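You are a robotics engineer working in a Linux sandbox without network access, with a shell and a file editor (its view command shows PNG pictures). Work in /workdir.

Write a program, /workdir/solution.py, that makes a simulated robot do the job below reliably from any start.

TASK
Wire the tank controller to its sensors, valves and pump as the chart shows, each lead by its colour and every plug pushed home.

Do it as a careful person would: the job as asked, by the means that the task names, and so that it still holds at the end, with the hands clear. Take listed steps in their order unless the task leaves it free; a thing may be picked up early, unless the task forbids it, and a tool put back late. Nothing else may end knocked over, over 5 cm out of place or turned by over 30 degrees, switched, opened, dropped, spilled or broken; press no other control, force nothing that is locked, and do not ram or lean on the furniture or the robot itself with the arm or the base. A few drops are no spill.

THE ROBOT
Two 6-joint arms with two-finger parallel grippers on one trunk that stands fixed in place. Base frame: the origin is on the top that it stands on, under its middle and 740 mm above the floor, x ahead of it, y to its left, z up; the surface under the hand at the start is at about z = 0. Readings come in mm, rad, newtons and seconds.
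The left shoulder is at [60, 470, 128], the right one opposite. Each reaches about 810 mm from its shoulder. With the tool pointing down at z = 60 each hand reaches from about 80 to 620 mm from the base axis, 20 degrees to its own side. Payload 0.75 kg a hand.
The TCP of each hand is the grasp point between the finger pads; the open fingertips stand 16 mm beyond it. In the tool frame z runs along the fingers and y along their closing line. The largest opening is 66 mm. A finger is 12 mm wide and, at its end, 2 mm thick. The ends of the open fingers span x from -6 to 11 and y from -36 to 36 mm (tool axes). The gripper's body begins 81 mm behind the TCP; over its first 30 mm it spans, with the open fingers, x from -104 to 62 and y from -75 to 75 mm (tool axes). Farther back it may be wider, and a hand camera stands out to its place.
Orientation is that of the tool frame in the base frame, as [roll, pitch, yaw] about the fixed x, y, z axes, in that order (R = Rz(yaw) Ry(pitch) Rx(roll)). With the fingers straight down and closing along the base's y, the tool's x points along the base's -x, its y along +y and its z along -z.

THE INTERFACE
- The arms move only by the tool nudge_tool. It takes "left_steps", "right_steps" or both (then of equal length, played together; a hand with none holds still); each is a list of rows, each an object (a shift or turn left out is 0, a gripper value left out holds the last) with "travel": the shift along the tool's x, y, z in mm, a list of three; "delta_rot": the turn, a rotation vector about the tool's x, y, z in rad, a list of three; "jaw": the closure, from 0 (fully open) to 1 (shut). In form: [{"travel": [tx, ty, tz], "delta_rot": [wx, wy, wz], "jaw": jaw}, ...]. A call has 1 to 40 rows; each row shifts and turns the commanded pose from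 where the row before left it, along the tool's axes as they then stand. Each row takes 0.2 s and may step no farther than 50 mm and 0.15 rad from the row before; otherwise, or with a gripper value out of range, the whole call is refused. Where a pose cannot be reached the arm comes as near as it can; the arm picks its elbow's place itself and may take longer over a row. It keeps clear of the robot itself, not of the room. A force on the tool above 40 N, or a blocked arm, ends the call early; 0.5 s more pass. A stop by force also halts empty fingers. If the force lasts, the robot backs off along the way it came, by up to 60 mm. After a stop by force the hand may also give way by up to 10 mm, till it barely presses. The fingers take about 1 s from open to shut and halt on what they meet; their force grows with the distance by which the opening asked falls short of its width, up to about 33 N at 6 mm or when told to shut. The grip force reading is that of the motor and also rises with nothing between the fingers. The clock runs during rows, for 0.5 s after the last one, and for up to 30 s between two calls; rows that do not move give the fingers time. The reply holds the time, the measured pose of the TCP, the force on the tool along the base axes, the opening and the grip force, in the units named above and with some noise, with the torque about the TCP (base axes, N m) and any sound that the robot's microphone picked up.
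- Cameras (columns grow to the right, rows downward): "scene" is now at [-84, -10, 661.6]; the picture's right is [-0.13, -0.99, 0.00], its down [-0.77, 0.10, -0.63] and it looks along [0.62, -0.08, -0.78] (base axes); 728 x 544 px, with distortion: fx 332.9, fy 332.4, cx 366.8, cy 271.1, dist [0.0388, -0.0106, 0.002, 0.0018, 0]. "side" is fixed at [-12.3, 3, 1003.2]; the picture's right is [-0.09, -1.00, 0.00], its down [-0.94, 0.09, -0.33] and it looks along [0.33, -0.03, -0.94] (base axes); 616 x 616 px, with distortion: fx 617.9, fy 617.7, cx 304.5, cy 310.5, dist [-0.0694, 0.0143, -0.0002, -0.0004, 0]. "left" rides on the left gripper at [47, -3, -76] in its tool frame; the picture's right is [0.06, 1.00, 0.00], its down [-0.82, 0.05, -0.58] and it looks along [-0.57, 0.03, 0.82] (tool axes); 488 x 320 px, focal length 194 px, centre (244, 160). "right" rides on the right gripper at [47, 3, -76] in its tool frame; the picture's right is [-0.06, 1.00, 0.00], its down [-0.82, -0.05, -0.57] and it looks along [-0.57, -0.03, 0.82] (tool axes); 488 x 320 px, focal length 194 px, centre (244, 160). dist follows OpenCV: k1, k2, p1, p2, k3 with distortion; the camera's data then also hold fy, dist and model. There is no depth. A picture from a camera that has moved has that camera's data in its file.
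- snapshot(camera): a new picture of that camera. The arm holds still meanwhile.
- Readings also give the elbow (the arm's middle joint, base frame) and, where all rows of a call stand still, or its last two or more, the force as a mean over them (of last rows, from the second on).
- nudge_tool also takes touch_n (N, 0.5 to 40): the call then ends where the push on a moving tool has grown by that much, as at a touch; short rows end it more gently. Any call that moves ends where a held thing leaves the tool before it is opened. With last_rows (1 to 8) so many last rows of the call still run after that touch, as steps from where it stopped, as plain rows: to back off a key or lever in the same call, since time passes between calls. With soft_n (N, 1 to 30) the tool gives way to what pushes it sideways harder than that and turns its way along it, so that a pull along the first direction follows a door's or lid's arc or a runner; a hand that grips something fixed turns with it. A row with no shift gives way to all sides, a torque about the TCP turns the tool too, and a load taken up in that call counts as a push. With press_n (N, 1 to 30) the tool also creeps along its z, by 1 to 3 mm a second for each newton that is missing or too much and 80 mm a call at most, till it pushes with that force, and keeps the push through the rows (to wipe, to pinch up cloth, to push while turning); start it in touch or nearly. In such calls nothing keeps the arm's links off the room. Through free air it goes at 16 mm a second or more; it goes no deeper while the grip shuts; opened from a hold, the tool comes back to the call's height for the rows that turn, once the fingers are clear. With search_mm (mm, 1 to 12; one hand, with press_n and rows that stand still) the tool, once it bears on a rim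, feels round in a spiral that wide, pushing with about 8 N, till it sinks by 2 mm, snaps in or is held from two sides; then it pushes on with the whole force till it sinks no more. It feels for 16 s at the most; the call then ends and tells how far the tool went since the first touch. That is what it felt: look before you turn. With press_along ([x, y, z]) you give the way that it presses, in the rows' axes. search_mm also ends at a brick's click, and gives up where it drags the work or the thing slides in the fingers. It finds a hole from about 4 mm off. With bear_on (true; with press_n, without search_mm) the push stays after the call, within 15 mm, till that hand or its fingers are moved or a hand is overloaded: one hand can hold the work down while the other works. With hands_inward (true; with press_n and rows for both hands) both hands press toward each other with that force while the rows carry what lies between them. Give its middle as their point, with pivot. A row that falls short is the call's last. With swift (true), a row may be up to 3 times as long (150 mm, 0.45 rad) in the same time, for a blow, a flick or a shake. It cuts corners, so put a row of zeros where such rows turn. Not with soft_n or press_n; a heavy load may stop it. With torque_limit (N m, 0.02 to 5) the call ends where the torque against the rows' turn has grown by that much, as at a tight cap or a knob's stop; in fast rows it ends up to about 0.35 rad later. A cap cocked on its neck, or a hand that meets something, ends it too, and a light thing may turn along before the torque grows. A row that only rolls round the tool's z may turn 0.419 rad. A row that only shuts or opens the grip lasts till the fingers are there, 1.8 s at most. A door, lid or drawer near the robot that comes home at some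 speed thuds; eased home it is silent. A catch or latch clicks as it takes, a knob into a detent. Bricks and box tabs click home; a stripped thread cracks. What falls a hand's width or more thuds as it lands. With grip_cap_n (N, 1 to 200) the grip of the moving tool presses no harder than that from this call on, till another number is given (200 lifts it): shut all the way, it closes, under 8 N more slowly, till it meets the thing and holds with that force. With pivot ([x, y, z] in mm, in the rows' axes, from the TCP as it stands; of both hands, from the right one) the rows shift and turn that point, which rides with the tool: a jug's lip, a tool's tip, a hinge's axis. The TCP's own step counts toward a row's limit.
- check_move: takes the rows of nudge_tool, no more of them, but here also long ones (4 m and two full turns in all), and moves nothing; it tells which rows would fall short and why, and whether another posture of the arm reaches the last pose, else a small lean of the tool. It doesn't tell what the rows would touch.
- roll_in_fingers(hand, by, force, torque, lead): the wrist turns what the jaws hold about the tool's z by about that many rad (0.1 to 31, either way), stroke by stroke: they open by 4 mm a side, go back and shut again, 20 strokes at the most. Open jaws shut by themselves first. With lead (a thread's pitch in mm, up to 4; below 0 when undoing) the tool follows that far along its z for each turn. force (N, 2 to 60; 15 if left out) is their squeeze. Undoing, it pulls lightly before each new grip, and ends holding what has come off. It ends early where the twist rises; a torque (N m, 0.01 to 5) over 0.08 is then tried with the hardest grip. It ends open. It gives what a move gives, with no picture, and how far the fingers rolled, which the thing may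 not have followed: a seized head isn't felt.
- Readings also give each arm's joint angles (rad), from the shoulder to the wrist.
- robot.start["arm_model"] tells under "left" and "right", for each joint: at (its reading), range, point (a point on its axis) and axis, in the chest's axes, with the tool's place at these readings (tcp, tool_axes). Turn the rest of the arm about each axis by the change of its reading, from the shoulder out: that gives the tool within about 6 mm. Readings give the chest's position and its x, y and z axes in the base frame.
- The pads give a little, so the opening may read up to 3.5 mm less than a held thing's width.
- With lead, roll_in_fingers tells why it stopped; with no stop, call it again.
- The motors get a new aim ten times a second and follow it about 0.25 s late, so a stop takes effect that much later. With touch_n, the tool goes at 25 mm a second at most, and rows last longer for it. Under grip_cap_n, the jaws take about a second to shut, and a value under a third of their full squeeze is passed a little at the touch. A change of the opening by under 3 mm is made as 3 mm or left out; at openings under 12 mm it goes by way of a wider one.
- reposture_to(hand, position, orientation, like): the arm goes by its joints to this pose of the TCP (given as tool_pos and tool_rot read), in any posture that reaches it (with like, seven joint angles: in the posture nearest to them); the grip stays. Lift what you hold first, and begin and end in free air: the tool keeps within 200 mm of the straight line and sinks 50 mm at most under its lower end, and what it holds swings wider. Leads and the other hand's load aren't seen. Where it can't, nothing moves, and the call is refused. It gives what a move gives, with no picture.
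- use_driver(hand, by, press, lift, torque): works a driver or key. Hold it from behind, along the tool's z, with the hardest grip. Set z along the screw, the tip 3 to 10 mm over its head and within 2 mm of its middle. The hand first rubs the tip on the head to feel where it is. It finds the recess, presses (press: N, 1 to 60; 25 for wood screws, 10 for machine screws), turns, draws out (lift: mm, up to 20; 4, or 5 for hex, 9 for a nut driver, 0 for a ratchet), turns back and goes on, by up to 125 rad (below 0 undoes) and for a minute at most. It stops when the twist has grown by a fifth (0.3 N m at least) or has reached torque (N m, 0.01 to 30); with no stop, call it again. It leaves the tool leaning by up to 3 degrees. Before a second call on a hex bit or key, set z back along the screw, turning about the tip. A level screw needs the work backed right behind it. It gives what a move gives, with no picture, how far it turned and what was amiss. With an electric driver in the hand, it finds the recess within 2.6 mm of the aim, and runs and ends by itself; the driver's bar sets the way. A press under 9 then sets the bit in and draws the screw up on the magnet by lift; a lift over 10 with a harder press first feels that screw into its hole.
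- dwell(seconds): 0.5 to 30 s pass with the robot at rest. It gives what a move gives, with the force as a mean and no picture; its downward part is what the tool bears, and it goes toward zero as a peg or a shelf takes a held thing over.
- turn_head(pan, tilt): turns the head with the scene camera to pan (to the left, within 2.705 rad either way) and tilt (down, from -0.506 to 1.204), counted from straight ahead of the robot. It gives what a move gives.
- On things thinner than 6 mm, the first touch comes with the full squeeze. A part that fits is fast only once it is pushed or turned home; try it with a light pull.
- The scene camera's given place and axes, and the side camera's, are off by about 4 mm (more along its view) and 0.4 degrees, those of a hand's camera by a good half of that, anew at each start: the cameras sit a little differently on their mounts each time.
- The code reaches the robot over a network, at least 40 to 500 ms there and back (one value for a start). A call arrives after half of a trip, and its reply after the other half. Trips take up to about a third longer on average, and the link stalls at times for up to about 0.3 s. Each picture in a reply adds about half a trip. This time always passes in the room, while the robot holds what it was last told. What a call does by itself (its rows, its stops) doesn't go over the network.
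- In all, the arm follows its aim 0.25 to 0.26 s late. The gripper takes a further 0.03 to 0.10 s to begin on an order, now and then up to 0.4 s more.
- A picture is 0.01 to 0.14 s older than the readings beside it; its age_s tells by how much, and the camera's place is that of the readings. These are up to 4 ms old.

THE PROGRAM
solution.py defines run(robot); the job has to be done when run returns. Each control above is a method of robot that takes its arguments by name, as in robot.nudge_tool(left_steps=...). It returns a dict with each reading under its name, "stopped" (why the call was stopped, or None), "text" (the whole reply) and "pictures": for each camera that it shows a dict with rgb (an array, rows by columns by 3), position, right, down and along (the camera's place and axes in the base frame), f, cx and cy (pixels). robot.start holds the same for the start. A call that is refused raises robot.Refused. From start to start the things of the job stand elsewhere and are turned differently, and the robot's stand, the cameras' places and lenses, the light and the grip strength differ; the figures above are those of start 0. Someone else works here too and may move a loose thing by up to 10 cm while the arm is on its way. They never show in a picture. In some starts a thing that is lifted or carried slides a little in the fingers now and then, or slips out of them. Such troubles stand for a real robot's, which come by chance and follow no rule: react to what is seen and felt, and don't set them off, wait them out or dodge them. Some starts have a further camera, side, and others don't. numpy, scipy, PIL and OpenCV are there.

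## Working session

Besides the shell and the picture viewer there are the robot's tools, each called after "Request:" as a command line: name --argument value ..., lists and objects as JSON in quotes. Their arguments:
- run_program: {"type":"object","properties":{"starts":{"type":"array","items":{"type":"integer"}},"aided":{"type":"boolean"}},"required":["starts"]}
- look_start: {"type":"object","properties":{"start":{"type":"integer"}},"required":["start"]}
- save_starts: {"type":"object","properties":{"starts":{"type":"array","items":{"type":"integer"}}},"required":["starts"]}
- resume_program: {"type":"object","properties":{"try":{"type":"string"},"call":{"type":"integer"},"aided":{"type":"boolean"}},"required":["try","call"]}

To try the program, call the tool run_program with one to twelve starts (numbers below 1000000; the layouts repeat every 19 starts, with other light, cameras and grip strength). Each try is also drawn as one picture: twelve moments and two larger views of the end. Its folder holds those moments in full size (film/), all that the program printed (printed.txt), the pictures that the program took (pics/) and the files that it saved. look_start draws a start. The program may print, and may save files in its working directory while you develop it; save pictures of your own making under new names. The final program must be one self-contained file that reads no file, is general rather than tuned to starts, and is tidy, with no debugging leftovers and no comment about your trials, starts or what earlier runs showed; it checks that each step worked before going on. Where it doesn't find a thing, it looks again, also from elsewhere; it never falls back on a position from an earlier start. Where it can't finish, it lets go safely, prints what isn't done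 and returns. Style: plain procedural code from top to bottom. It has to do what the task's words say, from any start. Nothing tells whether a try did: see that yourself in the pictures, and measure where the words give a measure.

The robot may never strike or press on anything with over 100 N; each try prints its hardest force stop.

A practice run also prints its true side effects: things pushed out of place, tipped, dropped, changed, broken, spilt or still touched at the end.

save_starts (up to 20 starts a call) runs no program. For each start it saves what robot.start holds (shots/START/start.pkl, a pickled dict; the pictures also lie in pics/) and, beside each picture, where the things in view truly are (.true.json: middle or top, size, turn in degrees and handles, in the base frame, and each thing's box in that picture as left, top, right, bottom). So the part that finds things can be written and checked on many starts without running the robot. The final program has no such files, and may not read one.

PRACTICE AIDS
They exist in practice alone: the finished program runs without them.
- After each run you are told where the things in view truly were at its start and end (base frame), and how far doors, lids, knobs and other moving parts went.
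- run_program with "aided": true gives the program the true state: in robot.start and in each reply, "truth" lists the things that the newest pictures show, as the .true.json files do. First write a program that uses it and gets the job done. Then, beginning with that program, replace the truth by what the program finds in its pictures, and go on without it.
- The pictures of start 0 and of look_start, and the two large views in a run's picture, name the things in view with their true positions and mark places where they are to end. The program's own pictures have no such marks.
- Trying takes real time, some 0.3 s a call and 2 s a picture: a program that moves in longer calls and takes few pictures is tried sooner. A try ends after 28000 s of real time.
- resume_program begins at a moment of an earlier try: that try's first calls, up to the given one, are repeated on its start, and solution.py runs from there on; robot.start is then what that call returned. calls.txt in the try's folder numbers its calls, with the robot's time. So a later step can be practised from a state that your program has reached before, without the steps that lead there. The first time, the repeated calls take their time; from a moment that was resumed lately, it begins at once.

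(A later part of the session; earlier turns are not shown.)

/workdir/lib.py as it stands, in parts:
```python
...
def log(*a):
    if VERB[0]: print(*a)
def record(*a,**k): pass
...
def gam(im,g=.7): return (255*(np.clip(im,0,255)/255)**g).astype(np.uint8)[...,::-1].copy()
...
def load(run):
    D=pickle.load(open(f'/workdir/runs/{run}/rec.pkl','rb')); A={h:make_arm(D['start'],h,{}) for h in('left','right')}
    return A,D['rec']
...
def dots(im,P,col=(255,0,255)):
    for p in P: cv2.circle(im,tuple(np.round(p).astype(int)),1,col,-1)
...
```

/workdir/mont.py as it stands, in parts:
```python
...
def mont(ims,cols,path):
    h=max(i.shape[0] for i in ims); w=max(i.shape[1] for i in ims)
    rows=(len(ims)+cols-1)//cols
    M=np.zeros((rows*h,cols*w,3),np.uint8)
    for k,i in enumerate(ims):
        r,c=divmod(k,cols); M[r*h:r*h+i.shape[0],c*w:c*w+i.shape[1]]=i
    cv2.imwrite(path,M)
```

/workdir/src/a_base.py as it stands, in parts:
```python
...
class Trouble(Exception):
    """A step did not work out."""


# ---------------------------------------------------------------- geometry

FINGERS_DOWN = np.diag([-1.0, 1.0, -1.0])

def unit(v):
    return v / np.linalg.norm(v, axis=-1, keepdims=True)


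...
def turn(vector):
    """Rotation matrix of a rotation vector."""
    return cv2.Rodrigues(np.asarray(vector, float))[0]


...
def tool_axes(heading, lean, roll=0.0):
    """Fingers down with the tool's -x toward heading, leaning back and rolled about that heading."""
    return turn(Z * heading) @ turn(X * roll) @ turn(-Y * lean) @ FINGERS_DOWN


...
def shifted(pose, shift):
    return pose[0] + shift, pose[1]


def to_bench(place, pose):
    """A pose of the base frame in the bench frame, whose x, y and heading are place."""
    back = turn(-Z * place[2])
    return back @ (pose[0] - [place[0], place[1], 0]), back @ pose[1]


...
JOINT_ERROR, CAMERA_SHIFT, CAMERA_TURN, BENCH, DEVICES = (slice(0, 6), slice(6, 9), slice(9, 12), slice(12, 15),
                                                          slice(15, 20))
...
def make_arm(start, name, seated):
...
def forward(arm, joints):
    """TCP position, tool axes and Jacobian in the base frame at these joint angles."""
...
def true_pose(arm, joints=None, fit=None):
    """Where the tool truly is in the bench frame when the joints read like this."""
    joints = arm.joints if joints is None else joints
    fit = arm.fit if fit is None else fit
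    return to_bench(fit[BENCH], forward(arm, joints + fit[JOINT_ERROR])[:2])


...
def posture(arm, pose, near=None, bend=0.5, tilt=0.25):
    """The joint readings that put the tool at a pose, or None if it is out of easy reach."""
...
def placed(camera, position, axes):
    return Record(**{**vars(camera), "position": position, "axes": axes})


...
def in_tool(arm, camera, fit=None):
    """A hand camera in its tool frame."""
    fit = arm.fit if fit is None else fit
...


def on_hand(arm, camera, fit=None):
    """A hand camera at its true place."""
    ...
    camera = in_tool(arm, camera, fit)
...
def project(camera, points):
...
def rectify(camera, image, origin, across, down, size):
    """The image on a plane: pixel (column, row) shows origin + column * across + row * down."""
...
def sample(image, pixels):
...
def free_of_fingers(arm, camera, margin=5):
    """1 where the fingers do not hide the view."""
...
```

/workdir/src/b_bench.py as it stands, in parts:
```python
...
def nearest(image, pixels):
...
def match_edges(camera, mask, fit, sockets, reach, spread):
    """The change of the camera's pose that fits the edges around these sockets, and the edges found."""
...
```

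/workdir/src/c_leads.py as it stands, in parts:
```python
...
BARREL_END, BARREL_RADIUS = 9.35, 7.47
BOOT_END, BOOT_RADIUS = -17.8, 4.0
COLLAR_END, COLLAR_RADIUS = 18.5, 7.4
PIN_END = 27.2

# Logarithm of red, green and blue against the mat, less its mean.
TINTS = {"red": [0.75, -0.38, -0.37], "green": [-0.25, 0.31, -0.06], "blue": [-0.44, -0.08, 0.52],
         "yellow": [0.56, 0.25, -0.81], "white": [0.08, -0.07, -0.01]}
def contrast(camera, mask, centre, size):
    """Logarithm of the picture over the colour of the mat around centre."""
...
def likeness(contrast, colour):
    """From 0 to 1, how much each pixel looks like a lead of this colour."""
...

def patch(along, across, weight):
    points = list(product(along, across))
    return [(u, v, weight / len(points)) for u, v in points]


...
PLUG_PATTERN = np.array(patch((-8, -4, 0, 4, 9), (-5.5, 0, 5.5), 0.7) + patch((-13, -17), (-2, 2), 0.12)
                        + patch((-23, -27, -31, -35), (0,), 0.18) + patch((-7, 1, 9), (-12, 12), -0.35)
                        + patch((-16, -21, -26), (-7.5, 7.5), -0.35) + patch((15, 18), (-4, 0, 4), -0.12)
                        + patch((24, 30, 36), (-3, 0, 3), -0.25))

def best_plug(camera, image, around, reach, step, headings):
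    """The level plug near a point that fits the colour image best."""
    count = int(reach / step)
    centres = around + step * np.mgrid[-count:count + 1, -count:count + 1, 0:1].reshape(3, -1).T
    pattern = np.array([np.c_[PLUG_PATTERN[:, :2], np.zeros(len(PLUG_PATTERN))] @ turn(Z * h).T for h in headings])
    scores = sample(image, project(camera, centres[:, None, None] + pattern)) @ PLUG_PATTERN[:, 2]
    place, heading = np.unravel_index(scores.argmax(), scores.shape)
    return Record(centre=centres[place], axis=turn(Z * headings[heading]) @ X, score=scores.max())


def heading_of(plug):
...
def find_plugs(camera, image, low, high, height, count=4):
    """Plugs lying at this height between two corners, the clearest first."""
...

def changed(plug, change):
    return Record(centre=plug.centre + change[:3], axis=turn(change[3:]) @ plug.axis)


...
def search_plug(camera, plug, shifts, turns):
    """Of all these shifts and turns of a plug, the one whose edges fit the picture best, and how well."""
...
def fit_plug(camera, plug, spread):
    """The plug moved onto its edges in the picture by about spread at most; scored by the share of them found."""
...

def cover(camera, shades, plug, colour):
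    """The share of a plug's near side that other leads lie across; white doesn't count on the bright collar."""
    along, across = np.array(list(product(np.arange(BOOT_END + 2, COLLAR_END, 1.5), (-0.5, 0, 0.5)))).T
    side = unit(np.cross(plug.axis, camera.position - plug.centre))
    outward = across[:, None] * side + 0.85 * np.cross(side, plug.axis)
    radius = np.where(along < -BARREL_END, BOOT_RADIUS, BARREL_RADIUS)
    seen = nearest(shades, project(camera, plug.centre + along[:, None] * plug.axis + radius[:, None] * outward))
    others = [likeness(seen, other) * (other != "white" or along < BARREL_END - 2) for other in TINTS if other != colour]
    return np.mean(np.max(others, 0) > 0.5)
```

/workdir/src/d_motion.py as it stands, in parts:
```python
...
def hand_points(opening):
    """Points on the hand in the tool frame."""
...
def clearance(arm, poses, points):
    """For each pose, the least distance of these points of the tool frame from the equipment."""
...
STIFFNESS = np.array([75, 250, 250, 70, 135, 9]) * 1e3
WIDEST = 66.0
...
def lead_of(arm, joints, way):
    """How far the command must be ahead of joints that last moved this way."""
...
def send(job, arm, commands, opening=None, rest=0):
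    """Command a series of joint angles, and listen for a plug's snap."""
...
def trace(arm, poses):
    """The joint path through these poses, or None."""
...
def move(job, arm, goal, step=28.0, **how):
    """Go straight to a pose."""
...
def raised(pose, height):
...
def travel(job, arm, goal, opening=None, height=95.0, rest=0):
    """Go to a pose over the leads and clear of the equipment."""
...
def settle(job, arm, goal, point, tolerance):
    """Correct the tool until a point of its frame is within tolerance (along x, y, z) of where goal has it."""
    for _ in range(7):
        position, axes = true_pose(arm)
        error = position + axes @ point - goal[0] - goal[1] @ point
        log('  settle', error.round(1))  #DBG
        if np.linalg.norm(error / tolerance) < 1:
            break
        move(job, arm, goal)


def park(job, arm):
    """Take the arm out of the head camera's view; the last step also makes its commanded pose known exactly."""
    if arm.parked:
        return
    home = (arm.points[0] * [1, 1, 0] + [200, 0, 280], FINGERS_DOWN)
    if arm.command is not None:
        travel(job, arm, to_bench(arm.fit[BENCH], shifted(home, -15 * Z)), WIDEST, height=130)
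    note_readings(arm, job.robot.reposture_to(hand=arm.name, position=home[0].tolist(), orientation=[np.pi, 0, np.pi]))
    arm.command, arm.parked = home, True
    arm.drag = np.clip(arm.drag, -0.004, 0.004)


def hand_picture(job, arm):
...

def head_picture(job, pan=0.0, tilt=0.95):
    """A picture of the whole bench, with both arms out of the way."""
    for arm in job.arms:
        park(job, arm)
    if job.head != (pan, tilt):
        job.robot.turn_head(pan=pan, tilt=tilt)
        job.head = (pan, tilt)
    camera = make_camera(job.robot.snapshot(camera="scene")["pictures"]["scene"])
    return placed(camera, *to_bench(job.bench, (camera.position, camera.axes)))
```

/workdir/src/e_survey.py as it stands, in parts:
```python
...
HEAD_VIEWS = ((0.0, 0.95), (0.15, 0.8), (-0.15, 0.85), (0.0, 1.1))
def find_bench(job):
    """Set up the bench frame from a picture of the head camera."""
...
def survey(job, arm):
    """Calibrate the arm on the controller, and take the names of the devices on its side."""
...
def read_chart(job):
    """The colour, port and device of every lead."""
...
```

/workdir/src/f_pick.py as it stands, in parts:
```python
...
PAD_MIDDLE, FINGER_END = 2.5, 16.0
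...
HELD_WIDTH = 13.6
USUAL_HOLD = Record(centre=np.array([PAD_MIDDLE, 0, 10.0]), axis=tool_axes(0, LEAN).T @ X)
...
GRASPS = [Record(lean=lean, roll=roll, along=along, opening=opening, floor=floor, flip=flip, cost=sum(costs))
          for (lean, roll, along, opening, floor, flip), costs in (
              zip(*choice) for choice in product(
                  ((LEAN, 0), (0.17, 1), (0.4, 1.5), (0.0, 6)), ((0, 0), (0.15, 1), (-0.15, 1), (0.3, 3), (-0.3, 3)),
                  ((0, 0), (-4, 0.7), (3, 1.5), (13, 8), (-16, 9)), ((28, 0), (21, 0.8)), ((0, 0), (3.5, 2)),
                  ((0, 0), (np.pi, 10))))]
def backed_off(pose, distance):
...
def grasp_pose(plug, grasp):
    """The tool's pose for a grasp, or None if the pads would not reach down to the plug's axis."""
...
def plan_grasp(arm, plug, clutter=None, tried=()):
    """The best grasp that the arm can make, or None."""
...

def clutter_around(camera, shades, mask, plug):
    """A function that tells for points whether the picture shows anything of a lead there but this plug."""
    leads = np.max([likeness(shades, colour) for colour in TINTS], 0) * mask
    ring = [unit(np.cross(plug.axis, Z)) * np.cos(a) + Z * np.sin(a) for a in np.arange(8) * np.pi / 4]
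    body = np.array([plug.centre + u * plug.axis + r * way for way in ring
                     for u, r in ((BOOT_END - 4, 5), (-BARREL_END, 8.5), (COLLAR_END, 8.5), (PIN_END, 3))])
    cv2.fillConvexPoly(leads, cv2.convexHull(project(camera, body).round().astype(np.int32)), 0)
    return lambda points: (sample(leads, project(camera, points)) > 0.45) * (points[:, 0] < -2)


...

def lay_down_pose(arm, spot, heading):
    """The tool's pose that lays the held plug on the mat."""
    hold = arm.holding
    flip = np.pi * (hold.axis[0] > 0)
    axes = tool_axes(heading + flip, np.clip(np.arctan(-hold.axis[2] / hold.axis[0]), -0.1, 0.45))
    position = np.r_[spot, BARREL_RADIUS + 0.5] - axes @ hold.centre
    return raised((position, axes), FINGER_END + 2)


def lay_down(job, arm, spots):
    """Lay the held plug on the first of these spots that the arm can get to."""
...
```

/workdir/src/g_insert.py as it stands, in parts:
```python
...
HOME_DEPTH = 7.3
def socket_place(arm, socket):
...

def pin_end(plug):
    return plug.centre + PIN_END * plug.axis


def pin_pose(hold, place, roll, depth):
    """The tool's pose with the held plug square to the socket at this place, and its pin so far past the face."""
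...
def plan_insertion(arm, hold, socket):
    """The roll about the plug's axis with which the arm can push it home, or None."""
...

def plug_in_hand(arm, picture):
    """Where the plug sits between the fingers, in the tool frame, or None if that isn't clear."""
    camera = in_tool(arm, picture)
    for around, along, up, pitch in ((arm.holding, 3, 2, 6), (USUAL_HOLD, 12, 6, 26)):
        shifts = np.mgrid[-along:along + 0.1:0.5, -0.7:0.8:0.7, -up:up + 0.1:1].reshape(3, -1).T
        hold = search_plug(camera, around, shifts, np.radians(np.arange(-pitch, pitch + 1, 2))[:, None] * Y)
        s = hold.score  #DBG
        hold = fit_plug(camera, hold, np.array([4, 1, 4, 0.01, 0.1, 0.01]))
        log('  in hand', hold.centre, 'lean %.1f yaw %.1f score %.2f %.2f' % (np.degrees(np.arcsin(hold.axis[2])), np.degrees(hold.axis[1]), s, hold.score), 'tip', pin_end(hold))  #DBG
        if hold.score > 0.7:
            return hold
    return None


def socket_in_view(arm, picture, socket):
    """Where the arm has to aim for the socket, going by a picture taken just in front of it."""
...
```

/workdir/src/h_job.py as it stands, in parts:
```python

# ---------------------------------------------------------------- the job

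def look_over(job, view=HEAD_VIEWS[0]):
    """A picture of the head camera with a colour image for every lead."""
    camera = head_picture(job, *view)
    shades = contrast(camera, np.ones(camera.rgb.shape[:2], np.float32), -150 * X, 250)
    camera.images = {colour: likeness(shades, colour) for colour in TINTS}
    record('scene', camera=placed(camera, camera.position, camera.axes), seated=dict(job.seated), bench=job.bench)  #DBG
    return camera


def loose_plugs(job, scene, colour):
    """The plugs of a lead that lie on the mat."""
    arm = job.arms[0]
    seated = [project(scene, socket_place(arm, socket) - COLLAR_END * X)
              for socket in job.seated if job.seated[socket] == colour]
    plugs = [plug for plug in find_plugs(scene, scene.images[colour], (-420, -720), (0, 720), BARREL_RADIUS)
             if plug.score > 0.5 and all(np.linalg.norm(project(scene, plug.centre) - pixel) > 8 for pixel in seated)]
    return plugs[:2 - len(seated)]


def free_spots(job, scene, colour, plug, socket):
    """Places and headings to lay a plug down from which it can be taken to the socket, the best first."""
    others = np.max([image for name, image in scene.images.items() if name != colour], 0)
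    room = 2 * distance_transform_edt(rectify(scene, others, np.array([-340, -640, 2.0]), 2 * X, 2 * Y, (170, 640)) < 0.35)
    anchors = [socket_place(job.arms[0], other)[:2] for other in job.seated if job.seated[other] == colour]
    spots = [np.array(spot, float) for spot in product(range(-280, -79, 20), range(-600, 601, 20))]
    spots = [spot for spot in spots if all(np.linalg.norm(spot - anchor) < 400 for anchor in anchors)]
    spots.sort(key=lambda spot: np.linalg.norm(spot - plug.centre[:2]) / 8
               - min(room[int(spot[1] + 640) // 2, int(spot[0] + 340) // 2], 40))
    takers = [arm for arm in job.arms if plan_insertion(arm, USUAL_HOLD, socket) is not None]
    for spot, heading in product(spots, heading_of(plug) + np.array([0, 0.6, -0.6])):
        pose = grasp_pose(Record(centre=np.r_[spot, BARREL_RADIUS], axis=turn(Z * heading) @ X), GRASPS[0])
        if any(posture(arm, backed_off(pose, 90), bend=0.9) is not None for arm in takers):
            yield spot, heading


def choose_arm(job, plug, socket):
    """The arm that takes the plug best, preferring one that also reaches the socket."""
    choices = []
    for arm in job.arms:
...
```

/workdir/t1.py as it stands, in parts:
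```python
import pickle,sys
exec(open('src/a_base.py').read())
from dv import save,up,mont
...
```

View /workdir/v/a.png

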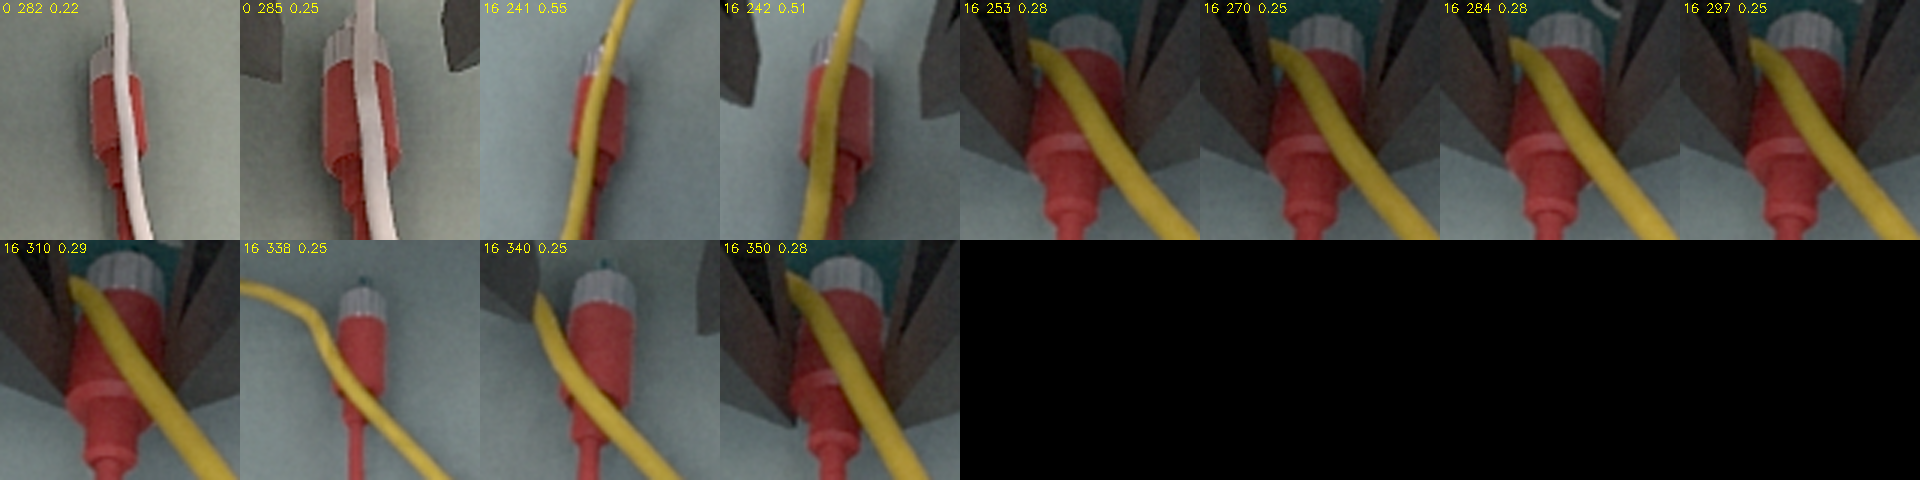

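```bash
cd /workdir; python3 - <<'E'
def sub(f,a,b):
    s=open(f).read(); assert s.count(a)==1,(f,a,s.count(a)); open(f,'w').write(s.replace(a,b))
sub('src/a_base.py','''    """A step did not work out."""
''','''    """A step did not work out."""


class HemmedIn(Trouble):
    """A plug cannot be taken where it lies."""
''')
f='src/c_leads.py'
sub(f,'''PIN_END = 27.2
''','''PIN_END = 27.2
CABLE_RADIUS = 2.5
''')
sub(f,'''def patch(along''','''def colour_images(camera, mask, centre, size):
    """For every lead's colour, how much each pixel looks like it."""
    shades = contrast(camera, mask, centre, size)
    return {colour: likeness(shades, colour) * mask for colour in TINTS}


def other_leads(images, colour):
    return np.max([image for name, image in images.items() if name != colour], 0)


def patch(along''')
sub(f,'''def best_plug(camera''','''CABLE_PATTERN = np.array(patch((-12, -6, 0, 6, 12), (0,), 1.0) + patch((-8, 0, 8), (-8, 8), -1.0))
FINGER_PATTERN = np.array(patch(range(-10, 11, 5), range(-15, 16, 3), 1.0))


def pattern_scores(camera, image, pattern, centres, headings):
    """How well a level pattern fits the image at each centre and heading."""
    turned = np.array([(pattern * [1, 1, 0]) @ turn(Z * heading).T for heading in headings])
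    return sample(image, project(camera, centres[:, None, None] + turned)) @ pattern[:, 2]


def best_plug(camera''')
sub(f,'''    pattern = np.array([np.c_[PLUG_PATTERN[:, :2], np.zeros(len(PLUG_PATTERN))] @ turn(Z * h).T for h in headings])
    scores = sample(image, project(camera, centres[:, None, None] + pattern)) @ PLUG_PATTERN[:, 2]
''','''    scores = pattern_scores(camera, image, PLUG_PATTERN, centres, headings)
''')
sub(f,'''def changed(plug''','''def find_stretches(camera, images, colour, low, high):
    """Places between two corners where a lead's cable lies with room for the fingers."""
    centres = np.mgrid[low[0]:high[0]:2, low[1]:high[1]:2, CABLE_RADIUS:CABLE_RADIUS + 1].reshape(3, -1).T
    centres = centres[sample(images[colour], project(camera, centres)) > 0.3]
    headings = np.radians(np.arange(0, 180, 10))
    others = (other_leads(images, colour) > 0.35).astype(np.float32)
    scores = (pattern_scores(camera, images[colour], CABLE_PATTERN, centres, headings)
              - 4 * pattern_scores(camera, others, FINGER_PATTERN, centres, headings))
    return [Record(centre=centre, axis=turn(Z * headings[score.argmax()]) @ X, score=score.max())
            for centre, score in zip(centres, scores) if score.max() > 0.3]


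def pin_end(plug):
    return plug.centre + PIN_END * plug.axis


def beside_plug(camera, plug):
    """1 where the picture shows anything but this plug."""
    ring = [unit(np.cross(plug.axis, Z)) * np.cos(a) + Z * np.sin(a) for a in np.arange(8) * np.pi / 4]
    body = np.array([plug.centre + along * plug.axis + radius * way for way in ring
                     for along, radius in ((BOOT_END - 4, 5), (-BARREL_END, 8.5), (COLLAR_END, 8.5), (PIN_END, 3))])
    mask = np.ones(camera.rgb.shape[:2], np.float32)
    return cv2.fillConvexPoly(mask, cv2.convexHull(project(camera, body).round().astype(np.int32)), 0)


def changed(plug''')
s=open(f).read(); s=s[:s.index('def cover(')]+'''def colour_shares(camera, images, plug):
    """The share of a plug's near side, from the boot to the collar, that shows each colour."""
    along, across = np.array(list(product(np.arange(BOOT_END + 2, COLLAR_END, 1.5), (-0.5, 0, 0.5)))).T
    side = unit(np.cross(plug.axis, camera.position - plug.centre))
    outward = across[:, None] * side + 0.85 * np.cross(side, plug.axis)
    radius = np.where(along < -BARREL_END, BOOT_RADIUS, BARREL_RADIUS)
    pixels = project(camera, plug.centre + along[:, None] * plug.axis + radius[:, None] * outward)
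    off_bright_collar = along < BARREL_END - 2
    return {colour: np.mean((nearest(image, pixels) > 0.5) & (off_bright_collar | (colour != "white")))
            for colour, image in images.items()}


def is_covered(camera, images, plug, colour):
    """Whether another lead lies across a plug."""
    return other_leads(colour_shares(camera, images, plug), colour) > 0.05
'''
open(f,'w').write(s)

f='src/d_motion.py'
sub(f,'''    """Correct the tool until a point of its frame is within tolerance (along x, y, z) of where goal has it."""
    for _ in range(7):
        position, axes = true_pose(arm)
        error = position + axes @ point - goal[0] - goal[1] @ point
        log('  settle', error.round(1))  #DBG
        if np.linalg.norm(error / tolerance) < 1:
            break
        move(job, arm, goal)
''','''    """Correct the tool until a point of its frame is within tolerance (along x, y, z) of where goal has it."""
    for attempt in range(6):
        position, axes = true_pose(arm)
        error = position + axes @ point - goal[0] - goal[1] @ point
        log('  settle', error.round(1))  #DBG
        if attempt > 1 and np.linalg.norm(error) > 7:
            raise Trouble("something holds the " + arm.name + " hand back")
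        if np.linalg.norm(error / tolerance) < 1 + 0.15 * attempt:
            break
        move(job, arm, goal)
''')
sub(f,'''    if arm.command is not None:
        travel(job, arm, to_bench(arm.fit[BENCH], shifted(home, -15 * Z)), WIDEST, height=130)
    note_readings''','''    if arm.command is not None:
        try:
            travel(job, arm, to_bench(arm.fit[BENCH], shifted(home, -15 * Z)), WIDEST, height=130)
        except Trouble:
            log('PARK TROUBLE')  #DBG
            move(job, arm, raised(shifted(true_pose(arm), -25 * X), 170), free=False)
    note_readings''')
sub(f,'''def head_picture(job''','''def look_down(job, arm, centre):
    """A picture of the hand camera at its true place, and its colour images judged by the mat around centre."""
    picture = hand_picture(job, arm)
    camera = on_hand(arm, picture)
    return camera, colour_images(camera, free_of_fingers(arm, picture, 1), centre, 70)


def head_picture(job''')

f='src/f_pick.py'
s=open(f).read()
a=s.index('def clutter_around'); b=s.index('def lay_down_pose')
s=s[:a]+'''def clutter_around(camera, images, plug):
    """A function that tells for points whether the picture shows anything of a lead there but this plug."""
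    leads = np.max(list(images.values()), 0) * beside_plug(camera, plug)
    return lambda points: (sample(leads, project(camera, points)) > 0.45) * (points[:, 0] < -2)


def look_at_plug(job, arm, colour, plug, reach):
    """The plug near its expected place as the hand camera sees it, and the clutter around it."""
    camera, images = look_down(job, arm, plug.centre)
    found = find_plugs(camera, images[colour], plug.centre[:2] - reach, plug.centre[:2] + reach, plug.centre[2])
    found = [other for other in found if other.score > 0.45]
    record('plug', arm=arm.name, camera=camera, fit=arm.fit.copy(), colour=colour, expected=plug, found=found)  #DBG
    if not found:
        raise Trouble("the " + colour + " plug is not where it was")
    plug = min(found, key=lambda other: np.linalg.norm(other.centre - plug.centre) - 100 * other.score)
    rough = plug  #DBG
    sharp = search_plug(camera, plug, np.mgrid[-6:6.1:0.5, -6:6.1:0.5, 0:1].reshape(3, -1).T,
                        np.radians(np.arange(-12, 13, 2))[:, None] * Z)
    sharp = fit_plug(camera, sharp, np.array([3, 3, 0.7, 0.02, 0.02, 0.2]))
    if sharp.score > 0.6:
        sight = camera.position - sharp.centre
        plug = changed(sharp, np.r_[sight / sight[2] * max(BARREL_RADIUS - sharp.centre[2], 0), 0, 0, 0])
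    log('  seen', colour, plug.centre, round(np.degrees(heading_of(plug)), 1), 'rough %.2f fit %.2f' % (rough.score, sharp.score), 'tilt %.1f' % np.degrees(plug.axis[2]), plug.centre - rough.centre)  #DBG
    if is_covered(camera, images, plug, colour):
        raise HemmedIn("another lead lies over the " + colour + " plug")
    return plug, clutter_around(camera, images, plug)


def plug_in_hand(arm, picture):
    """Where the plug sits between the fingers, in the tool frame, or None if that isn't clear."""
    camera = in_tool(arm, picture)
    for around, along, up, pitch in ((arm.holding, 3, 2, 6), (USUAL_HOLD, 12, 6, 26)):
        shifts = np.mgrid[-along:along + 0.1:0.5, -0.7:0.8:0.7, -up:up + 0.1:1].reshape(3, -1).T
        hold = search_plug(camera, around, shifts, np.radians(np.arange(-pitch, pitch + 1, 2))[:, None] * Y)
        s = hold.score  #DBG
        hold = fit_plug(camera, hold, np.array([4, 1, 4, 0.01, 0.1, 0.01]))
        log('  in hand', hold.centre, 'lean %.1f yaw %.1f score %.2f %.2f' % (np.degrees(np.arcsin(hold.axis[2])), np.degrees(hold.axis[1]), s, hold.score), 'tip', pin_end(hold))  #DBG
        if hold.score > 0.7:
            return hold
    return None


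def held_plug(arm):
    """The plug in the fingers, in the bench frame."""
    position, axes = true_pose(arm)
    return Record(centre=position + axes @ arm.holding.centre, axis=axes @ arm.holding.axis)


def close_on(job, arm, pose, opening, plug):
    """Come down along the fingers to a pose and shut them on the plug there."""
    above = backed_off(pose, 18)
    travel(job, arm, above, opening, 0)
    settle(job, arm, above, FINGER_END * Z, [1.5, 1.5, 3])
    move(job, arm, pose, step=6, free=False)
    position, axes = true_pose(arm)
    log('  down', (position - pose[0]).round(1))  #DBG
    send(job, arm, [], 0, rest=1)
    arm.holding = Record(centre=axes.T @ (plug.centre - position) * [1, 0, 1], axis=unit(axes.T @ plug.axis * [1, 0, 1]))


def let_go(job, arm, opening=26.0):
    """Open the fingers where they are and draw them back."""
    send(job, arm, [], opening, rest=1)
    arm.holding = None
    move(job, arm, backed_off(true_pose(arm), 45))


def pick_up(job, arm, colour, plug, tried):
    """Look at the plug from above, close in, take it and lift it; tells whether it sits well in the fingers."""
    clutter = None
    for distance, reach in ((90, 110), (35, 25), (0, 0)):
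        grasp = plan_grasp(arm, plug, clutter, tried)
        if grasp is None:
            raise HemmedIn("the fingers cannot get at the " + colour + " plug")
        log('  grasp', {k: round(float(v), 2) for k, v in vars(grasp).items() if k != 'pose'})  #DBG
        if distance:
            travel(job, arm, backed_off(grasp.pose, distance), WIDEST if distance > 50 else grasp.opening,
                   0 if clutter else 95)
            plug, clutter = look_at_plug(job, arm, colour, plug, reach)
    tried.append((grasp.along, grasp.opening, grasp.floor))
    close_on(job, arm, backed_off(grasp.pose, 0 if grasp.floor else -1), grasp.opening, plug)
    move(job, arm, backed_off(grasp.pose, 40))
    log('  holding', arm.opening, arm.holding.centre, round(np.degrees(np.arcsin(arm.holding.axis[2])), 1))  #DBG
    if arm.opening < 4:
        raise Trouble("the " + colour + " plug was missed")
    if grasp.flip or abs(grasp.along) > 6 or abs(arm.opening - HELD_WIDTH) > 1.2:
        return False
    camera, images = look_down(job, arm, plug.centre)
    record('lifted', arm=arm.name, camera=camera, fit=arm.fit.copy(), colour=colour, holding=arm.holding)  #DBG
    arm.holding = plug_in_hand(arm, camera) or arm.holding
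    if is_covered(camera, images, held_plug(arm), colour):
        move(job, arm, backed_off(grasp.pose, 2), step=12, free=False)
        let_go(job, arm)
        raise HemmedIn("another lead came up with the " + colour + " plug")
    return True


'''+s[b:]+'''

# ---------------------------------------------------------------- drawing a plug into the open by its cable

CABLE_OPENING = 22.0
LEAD_REACH = 390.0


def cable_pose(arm, stretch, shift):
    """The tool's pose with its fingertips on the mat around a cable, such that it can also go by shift; or None."""
    for lean, flip in product((0.1, 0.25), (0, np.pi)):
        axes = tool_axes(heading_of(stretch) + flip, lean)
        pose = (stretch.centre * [1, 1, 0] - axes @ [PAD_MIDDLE, 0, FINGER_END - 1], axes)
        poses = [backed_off(shifted(pose, share * shift), distance) for share in (0, 0.5, 1) for distance in (0, 60)]
        if (all(posture(arm, each) is not None for each in poses)
                and clearance(arm, poses, hand_points(CABLE_OPENING)).min() > 8):
            return pose
    return None


def pulls(stretches, end, room, anchors):
    """Stretches of a cable with shifts that would draw its end to where there is room, the best first."""
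    shifts = np.array([length * turn(Z * a) @ X for length in (60, 90, 130, 180) for a in np.arange(16) * np.pi / 8])
    options = []
    for stretch in stretches:
        trail = np.linalg.norm((stretch.centre - end)[:2])
        targets = stretch.centre + shifts
        ways = unit((targets - end) * [1, 1, 0])
        ends = targets - trail * ways
        gaps = np.min([room(ends + along * ways) for along in (-25, 0, 20)], 0)
        costs = trail / 8 + np.linalg.norm(shifts, axis=1) / 10 - np.minimum(gaps, 32) - 20 * stretch.score
        good = (((ends - end) * ways).sum(1) > 45) & (ends[:, 0] < -55) & (np.abs(targets[:, 0] + 175) < 115)
        for anchor in anchors:
            slack = max(LEAD_REACH - trail, np.linalg.norm(stretch.centre - anchor))
            good &= np.linalg.norm(targets - anchor, axis=1) < slack
        options += [(cost, stretch, shift) for cost, shift in zip(costs[good], shifts[good]) if 35 < trail < 260]
    return [option[1:] for option in sorted(options, key=lambda option: option[0])]


def pull_cable(job, arm, colour, stretch, shift):
    """Take a cable where the hand camera sees it, and move it along the mat."""
    travel(job, arm, backed_off(cable_pose(arm, stretch, shift), 55), WIDEST)
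    camera, images = look_down(job, arm, stretch.centre)
    found = find_stretches(camera, images, colour, stretch.centre - 30, stretch.centre + 30)
    record('cable', arm=arm.name, camera=camera, fit=arm.fit.copy(), colour=colour, expected=stretch, found=found)  #DBG
    found.sort(key=lambda other: np.linalg.norm(other.centre - stretch.centre) - 40 * other.score)
    pose = cable_pose(arm, found[0], shift) if found else None
    if pose is None:
        raise HemmedIn("the " + colour + " cable cannot be taken")
    close_on(job, arm, pose, CABLE_OPENING, found[0])
    log('  PULL', found[0].centre, shift, arm.opening)  #DBG
    try:
        move(job, arm, shifted(pose, 8 * Z))
        move(job, arm, shifted(pose, shift + 8 * Z), step=16)
    finally:
        let_go(job, arm, CABLE_OPENING)
'''
open(f,'w').write(s)

f='src/g_insert.py'
s=open(f).read()
s=s.replace('''def pin_end(plug):
    return plug.centre + PIN_END * plug.axis


''','')
a=s.index('def plug_in_hand')
s=s[:a]+'''def socket_in_view(arm, picture, socket, plug):
    """Where the arm has to aim for the socket, going by a picture taken close to it with this plug in the way."""
    camera = on_hand(arm, picture)
    mask = free_of_fingers(arm, picture, 2) * beside_plug(camera, plug)
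    match = match_edges(camera, mask, arm.fit, [socket], 6, np.array([1.2] * 3 + [0.004] * 3))
    place = socket_place(arm, socket)
    seen = camera.position + turn(-match.change[3:]) @ (place - camera.position - match.change[:3])
    log('  socket', (seen - place).round(1), len(match.pixels), round(match.share, 2))  #DBG
    return seen if match.share > 0.6 and len(match.pixels) > 15 else place


def pin_depth(arm, place):
    return (pin_end(held_plug(arm)) - place)[0]


def press(job, arm, start, end, forces):
    """Push along x with these forces in turn, while the joints go from start to end.

    The joints are soft, so each is commanded ahead by its share of the load over its stiffness.
    """
    give = forward(arm, start)[2][:3].T @ (turn(Z * arm.fit[BENCH][2]) @ X) / STIFFNESS
    lead = lead_of(arm, start, arm.way)
    send(job, arm, [start + min(force / 20, 1) * (end - start) + lead + force * give for force in forces])


def push_home(job, arm, place, roll):
    """Push lightly; if the pin goes in, push ever harder until the plug snaps, and once more to seat it fully.

    Tells whether the pin went in.
    """
    def rep(tag):  #DBG
        log('   ', tag, pin_end(held_plug(arm)) - place, 'F', arm.force, 'w', arm.opening, 'SNAP' * arm.snapped)  #DBG
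    start, end = arm.joints, trace(arm, [pin_pose(arm.holding, place, roll, HOME_DEPTH)])
    if end is None:
        raise Trouble("the " + arm.name + " arm cannot push the plug home")
    rep('entry')  #DBG
    press(job, arm, start, end[0], [4, 8, 10])
    rep('10N')  #DBG
    entered = arm.snapped or pin_depth(arm, place) > 1.4
    for force in (18, 24, 29, 34) if entered else ():
        pulse = [0.6 * force, 0.8 * force, force, force, force, 0.6 * force, 8]
        press(job, arm, start, end[0], pulse)
        rep('push %d' % force)  #DBG
        if arm.snapped:
            press(job, arm, start, end[0], pulse)
            rep('push %d' % force)  #DBG
        if arm.snapped or pin_depth(arm, place) > HOME_DEPTH + 3:
            break
    send(job, arm, [arm.joints + lead_of(arm, arm.joints, 0 * arm.way)])
    return entered


def insert(job, arm, colour, socket):
    """Carry the held plug to the socket, push it home and let go."""
    place, roll = socket_place(arm, socket), plan_insertion(arm, arm.holding, socket)
    travel(job, arm, shifted(pin_pose(arm.holding, place, roll, -26), 28 * Z), height=75)
    arm.snapped = jammed = False
    for attempt in range(5):
        move(job, arm, pin_pose(arm.holding, place, roll, -32 if attempt % 2 else -24), step=10)
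        if arm.opening < 4:
            raise Trouble("the " + colour + " plug slipped out")
        picture = hand_picture(job, arm)
        record('hold', arm=arm.name, camera=picture, fit=arm.fit.copy(), colour=colour, socket=socket, holding=arm.holding)  #DBG
        hold = plug_in_hand(arm, picture)
        if hold is None and attempt == 0:
            continue
        arm.holding = hold or arm.holding
        place, roll = socket_in_view(arm, picture, socket, held_plug(arm)), plan_insertion(arm, arm.holding, socket)
        if roll is None:
            raise Trouble("the " + colour + " plug has shifted in the fingers")
        if jammed:
            # A cable may hang before the socket: come down close to the face to push it out of the way.
            for depth, rise in ((-40, 0), (-40, 28), (-5, 28), (-5, -9)):
                move(job, arm, shifted(pin_pose(arm.holding, place, roll, depth), rise * Z), step=10)
        move(job, arm, pin_pose(arm.holding, place, roll, -9), step=6)
        before = pin_pose(arm.holding, place, roll, -3.5)
        move(job, arm, before, step=3)
        settle(job, arm, before, pin_end(arm.holding), [2, 0.7, 0.8])
        move(job, arm, pin_pose(arm.holding, place, roll, 1.5), step=2.5, free=False)
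        jammed = push_home(job, arm, place, roll)
        record('home' if arm.snapped else 'miss', arm=arm.name, camera=hand_picture(job, arm), fit=arm.fit.copy(), colour=colour, socket=socket, holding=arm.holding, place=place)  #DBG
        if arm.snapped:
            job.seated[socket] = colour
            let_go(job, arm, 22)
            return
        log('  MISS')  #DBG
    raise Trouble("the " + colour + " plug does not go into its socket")


def look_at_socket(job, arm, colour, socket):
    """The socket's place and how far its plug stands out beyond home, or None if the plug isn't there."""
    place, roll = socket_place(arm, socket), plan_insertion(arm, USUAL_HOLD, socket)
    found = None
    for distance, back in ((50, 0), (60, 25)):
        above = backed_off(pin_pose(USUAL_HOLD, place, roll, HOME_DEPTH - back), distance)
        travel(job, arm, above, 50, height=0 if true_pose(arm)[0][2] < 130 else 130, rest=1)
        camera, images = look_down(job, arm, place - 70 * X)
        plug = Record(centre=place + (HOME_DEPTH - PIN_END) * X, axis=X)
        seen = socket_in_view(arm, camera, socket, plug)
        plug.centre += seen - place
        record('check', arm=arm.name, camera=camera, fit=arm.fit.copy(), colour=colour, socket=socket, plug=plug)  #DBG
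        if colour_shares(camera, images, plug)[colour] < 0.2:
            continue
        fitted = search_plug(camera, plug, np.mgrid[-8:2.1:0.5, -1:1.1:0.5, 0:1].reshape(3, -1).T, [0 * Z])
        fitted = fit_plug(camera, fitted, np.array([3, 0.7, 0.1, 0.01, 0.02, 0.02]))
        log('  check', colour, socket, fitted.centre - plug.centre, round(fitted.score, 2), round(colour_shares(camera, images, plug)[colour], 2))  #DBG
        if fitted.score > 0.55:
            return seen, (plug.centre - fitted.centre)[0]
        found = seen, 0.0
    return found


def push_again(job, arm, socket, place, out):
    """Take hold of a plug that stands out of its socket and push it home."""
    roll = plan_insertion(arm, USUAL_HOLD, socket)
    plug = Record(centre=place + (HOME_DEPTH - PIN_END - out) * X, axis=X)
    close_on(job, arm, pin_pose(USUAL_HOLD, place, roll, HOME_DEPTH - out), 24, plug)
    arm.snapped = False
    try:
        push_home(job, arm, place, roll)
    finally:
        let_go(job, arm, 22)
'''
open(f,'w').write(s)

open('src/h_job.py','w').write('''

# ---------------------------------------------------------------- the job

MAT_LOW, MAT_HIGH = np.array([-420, -720]), np.array([0, 720])


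def look_over(job, view=HEAD_VIEWS[0]):
    """A picture of the head camera with a colour image for every lead."""
    camera = head_picture(job, *view)
    camera.images = colour_images(camera, np.ones(camera.rgb.shape[:2], np.float32), -150 * X, 250)
    record('scene', camera=placed(camera, camera.position, camera.axes), seated=dict(job.seated), bench=job.bench)  #DBG
    return camera


def seated_ends(job, colour):
    """Where the barrels of a lead's seated plugs are."""
    return [socket_place(job.arms[0], socket) - COLLAR_END * X for socket in job.seated if job.seated[socket] == colour]


def loose_plugs(job, scene, colour):
    """The plugs of a lead that lie on the mat."""
    seated = [project(scene, end) for end in seated_ends(job, colour)]
    plugs = [plug for plug in find_plugs(scene, scene.images[colour], MAT_LOW, MAT_HIGH, BARREL_RADIUS)
             if plug.score > 0.5 and all(np.linalg.norm(project(scene, plug.centre) - pixel) > 8 for pixel in seated)]
    return plugs[:2 - len(seated)]


def free_room(scene, colour):
    """A function that gives for points on the mat the distance to the nearest lead of another colour."""
    others = rectify(scene, other_leads(scene.images, colour), np.r_[MAT_LOW, CABLE_RADIUS], 2 * X, 2 * Y,
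                     (MAT_HIGH - MAT_LOW) // 2)
    room = 2 * distance_transform_edt(others < 0.35)
    return lambda points: nearest(room, (points[..., :2] - MAT_LOW) / 2)


def free_spots(job, scene, colour, plug, takers):
    """Places and headings near a plug to lay it down where one of these arms can take it, the best first."""
    room, anchors = free_room(scene, colour), seated_ends(job, colour)
    spots = [np.array(spot, float) for spot in product(range(-280, -79, 20), range(-600, 601, 20))]
    spots = [spot for spot in spots if all(np.linalg.norm(spot - anchor[:2]) < LEAD_REACH for anchor in anchors)]
    spots.sort(key=lambda spot: np.linalg.norm(spot - plug.centre[:2]) / 8 - min(room(spot), 40))
    for spot, heading in product(spots, heading_of(plug) + np.array([0, 0.6, -0.6, 1.2, -1.2])):
        pose = grasp_pose(Record(centre=np.r_[spot, BARREL_RADIUS], axis=turn(Z * heading) @ X), GRASPS[0])
        if any(posture(arm, backed_off(pose, 90), bend=0.9) is not None for arm in takers):
            yield spot, heading


def arms_for(job, socket):
    """The arms that can push a plug into a socket, the nearest first."""
    y = socket_place(job.arms[0], socket)[1] + job.bench[1]
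    arms = [arm for arm in job.arms if plan_insertion(arm, USUAL_HOLD, socket) is not None]
    return sorted(arms, key=lambda arm: abs(y - arm.points[0, 1]))


def choose_arm(job, plug, socket):
    """The arm that takes the plug best, preferring one that also reaches the socket."""
    choices = []
    for arm in job.arms:
        grasp, roll = plan_grasp(arm, plug), plan_insertion(arm, USUAL_HOLD, socket)
        if grasp is not None:
            away = abs(socket_place(arm, socket)[1] + job.bench[1] - arm.points[0, 1])
            choices.append((grasp.cost + (30 if roll is None else 10 * abs(roll)) + away / 100, arm))
    if not choices:
        raise HemmedIn("neither hand can get at the plug")
    return min(choices, key=lambda choice: choice[0])[1]


def put_away(job):
    """Lay down whatever a hand may hold, close to where it is."""
    for arm in job.arms:
        if arm.holding and arm.opening > 4:
            plug = held_plug(arm)
            spots = [(np.array([min(plug.centre[0], -80) - back, plug.centre[1] + arm.side * aside]), heading_of(plug))
                     for aside in (0, 50, -50, 100) for back in (0, 40, 80)]
            try:
                lay_down(job, arm, spots)
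            except Trouble:
                log('  DROP')  #DBG
                send(job, arm, [], 26, rest=1)
        arm.holding = None


def draw_out(job, scene, colour, plug):
    """Pull a lead's cable so that this plug, or else its end that is out of sight, comes into the open."""
    stretches = find_stretches(scene, scene.images, colour, MAT_LOW, MAT_HIGH - [40, 0])[::3]
    anchors = seated_ends(job, colour)
    if plug is not None:
        end = plug.centre
    elif stretches:
        known = anchors + [other.centre for other in loose_plugs(job, scene, colour)] + [stretches[0].centre]
        end = max(stretches, key=lambda stretch: np.linalg.norm(stretch.centre - known[0])).centre
    else:
        raise Trouble("the " + colour + " lead is not to be seen")
    for stretch, shift in pulls(stretches, end, free_room(scene, colour), anchors)[:1500:3]:
        for arm in sorted(job.arms, key=lambda arm: -arm.side * (stretch.centre[1] + job.bench[1])):
            if cable_pose(arm, stretch, shift) is not None:
                pull_cable(job, arm, colour, stretch, shift)
                return
    raise Trouble("the " + colour + " lead cannot be drawn out")


def find_loose_plug(job, colour, socket):
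    """A picture of the bench, and the loose plug of this colour that lies most toward the socket or None."""
    for view in HEAD_VIEWS:
        scene = look_over(job, view)
        plugs = loose_plugs(job, scene, colour)
        log('connect', colour, socket, [(plug.centre.round(), round(np.degrees(heading_of(plug))), round(plug.score, 2)) for plug in plugs])  #DBG
        if plugs:
            break
    side = np.sign(socket_place(job.arms[0], socket)[1])
    return scene, max(plugs, key=lambda plug: side * plug.centre[1], default=None)


def connect(job, colour, socket):
    """Put a loose plug of this colour into the socket."""
    tried, hemmed_in = [], False
    for attempt in range(7):
        scene, plug = find_loose_plug(job, colour, socket)
        try:
            if plug is None or hemmed_in:
                hemmed_in = False
                draw_out(job, scene, colour, plug)
                continue
            arm = choose_arm(job, plug, socket)
            if pick_up(job, arm, colour, plug, tried) and plan_insertion(arm, arm.holding, socket) is not None:
                insert(job, arm, colour, socket)
            else:
                lay_down(job, arm, free_spots(job, scene, colour, plug, arms_for(job, socket)))
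        except Trouble as trouble:
            log('TROUBLE', trouble)  #DBG
            hemmed_in = isinstance(trouble, HemmedIn) or attempt % 3 == 2
            put_away(job)
        if socket in job.seated:
            return


def check_plugs(job):
    """Look at every seated plug and push it again if it stands out; gives the sockets that are in order."""
    good = set()
    for arm in job.arms:
        sockets = [socket for socket in job.seated if arms_for(job, socket)[:1] == [arm]]
        for socket in sorted(sockets, key=lambda socket: arm.side * socket_place(arm, socket)[1]):
            log('connect', 'check', socket)  #DBG
            for pushes_left in (2, 1, 0):
                try:
                    found = look_at_socket(job, arm, job.seated[socket], socket)
                    if found is None:
                        del job.seated[socket]
                        break
                    if found[1] < 1.5:
                        good.add(socket)
                        break
                    if pushes_left:
                        push_again(job, arm, socket, *found)
                except Trouble:
                    log('TROUBLE in check')  #DBG
                    park(job, arm)
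        park(job, arm)
    return good


def wire_up(job, wires):
    """Connect the leads, those nearest to the equipment first; gives the sockets that are in order."""
    for _ in range(3):
        waiting = [wire for wire in wires if wire.device not in job.seated or wire.port not in job.seated]
        while waiting:
            scene = look_over(job)
            wire = max(waiting, key=lambda wire: max((plug.centre[0] for plug in loose_plugs(job, scene, wire.colour)),
                                                     default=0))
            waiting.remove(wire)
            for socket in (wire.device, wire.port):
                if socket not in job.seated:
                    connect(job, wire.colour, socket)
        good = check_plugs(job)
        if len(job.seated) == 2 * len(wires):
            break
    return good


def run(robot):
    seated = {}
    job = Record(robot=robot, arms=[make_arm(robot.start, name, seated) for name in ("left", "right")],
                 bench=np.zeros(3), head=None, names={}, seated=seated)
    try:
        find_bench(job)
        for arm in job.arms:
            survey(job, arm)
            park(job, arm)
        wires = read_chart(job)
        good = wire_up(job, wires)
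        look_over(job)  #DBG
    except (Trouble, robot.Refused) as trouble:
        print("Not done: the wiring was broken off, as", trouble)
        put_away(job)
        return
    for wire in wires:
        for socket, name in ((wire.port, "port %d" % (wire.port + 1)), (wire.device, "its device")):
            if socket not in good:
                print("Not done: the", wire.colour, "lead is not home in", name)
    if len(good) == 2 * len(wires):
        print("All leads are wired and pushed home.")
''')
E
sed -i 's/arms_for(job, socket)\[:1\] == \[arm\]/arms_for(job, socket)[0] is arm/' src/h_job.py
cat > t15.py <<'E'
exec(open('lib.py').read())
np.set_printoptions(precision=1); ims=[]
for s,t,colour in ((16,236,'red'),(16,334,'red'),(0,276,'red'),(14,272,'green'),(1,170,'white'),(16,477,'blue')):
    A,R=load(f'016_start{s}')
    for r in R:
        if r['kind']=='fit': A[r['arm']].fit=r['fit']
    r=[r for r in R if r['kind']=='scene' and abs(r['t']-t)<1.5][-1]; sc=r['camera']
    for a in A.values(): a.seated=r['seated']
    job=Record(arms=list(A.values()),seated=r['seated'],bench=r['bench'])
    sc.images=colour_images(sc,np.ones(sc.rgb.shape[:2],np.float32),-150*X,250)
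    P=loose_plugs(job,sc,colour); plug=min(P,key=lambda p:p.centre[1]); t0=time.time()
    top=gam(rectify(sc,sc.rgb,np.array([60,520,2.5]),-1.2*Y,-1.2*X,(860,330))); g=lambda p:np.array([(520-p[1])/1.2,(60-p[0])/1.2])
    dots(top,[g(x.centre) for x in find_stretches(sc,sc.images,colour,MAT_LOW,MAT_HIGH-[40,0])[::5]])
    def pull_cable(job,arm,colour,st,sh):
        cv2.arrowedLine(top,tuple(g(st.centre).astype(int)),tuple(g(st.centre+sh).astype(int)),(0,0,0),2); print(arm.name,st.centre,sh,round(time.time()-t0,2))
    draw_out(job,sc,colour,plug); cv2.circle(top,tuple(g(plug.centre).astype(int)),16,(0,0,0),1); ims.append(top)
mont(ims,2,'v/a.png')
E
python3 t15.py
```

```text
Traceback (most recent call last):
  File "/workdir/t15.py", line 16, in <module>
    draw_out(job,sc,colour,plug); cv2.circle(top,tuple(g(plug.centre).astype(int)),16,(0,0,0),1); ims.append(top)
    ~~~~~~~~^^^^^^^^^^^^^^^^^^^^
  File "/workdir/src/h_job.py", line 100, in draw_out
    raise Trouble("the " + colour + " lead cannot be drawn out")
Trouble: the red lead cannot be drawn out
```

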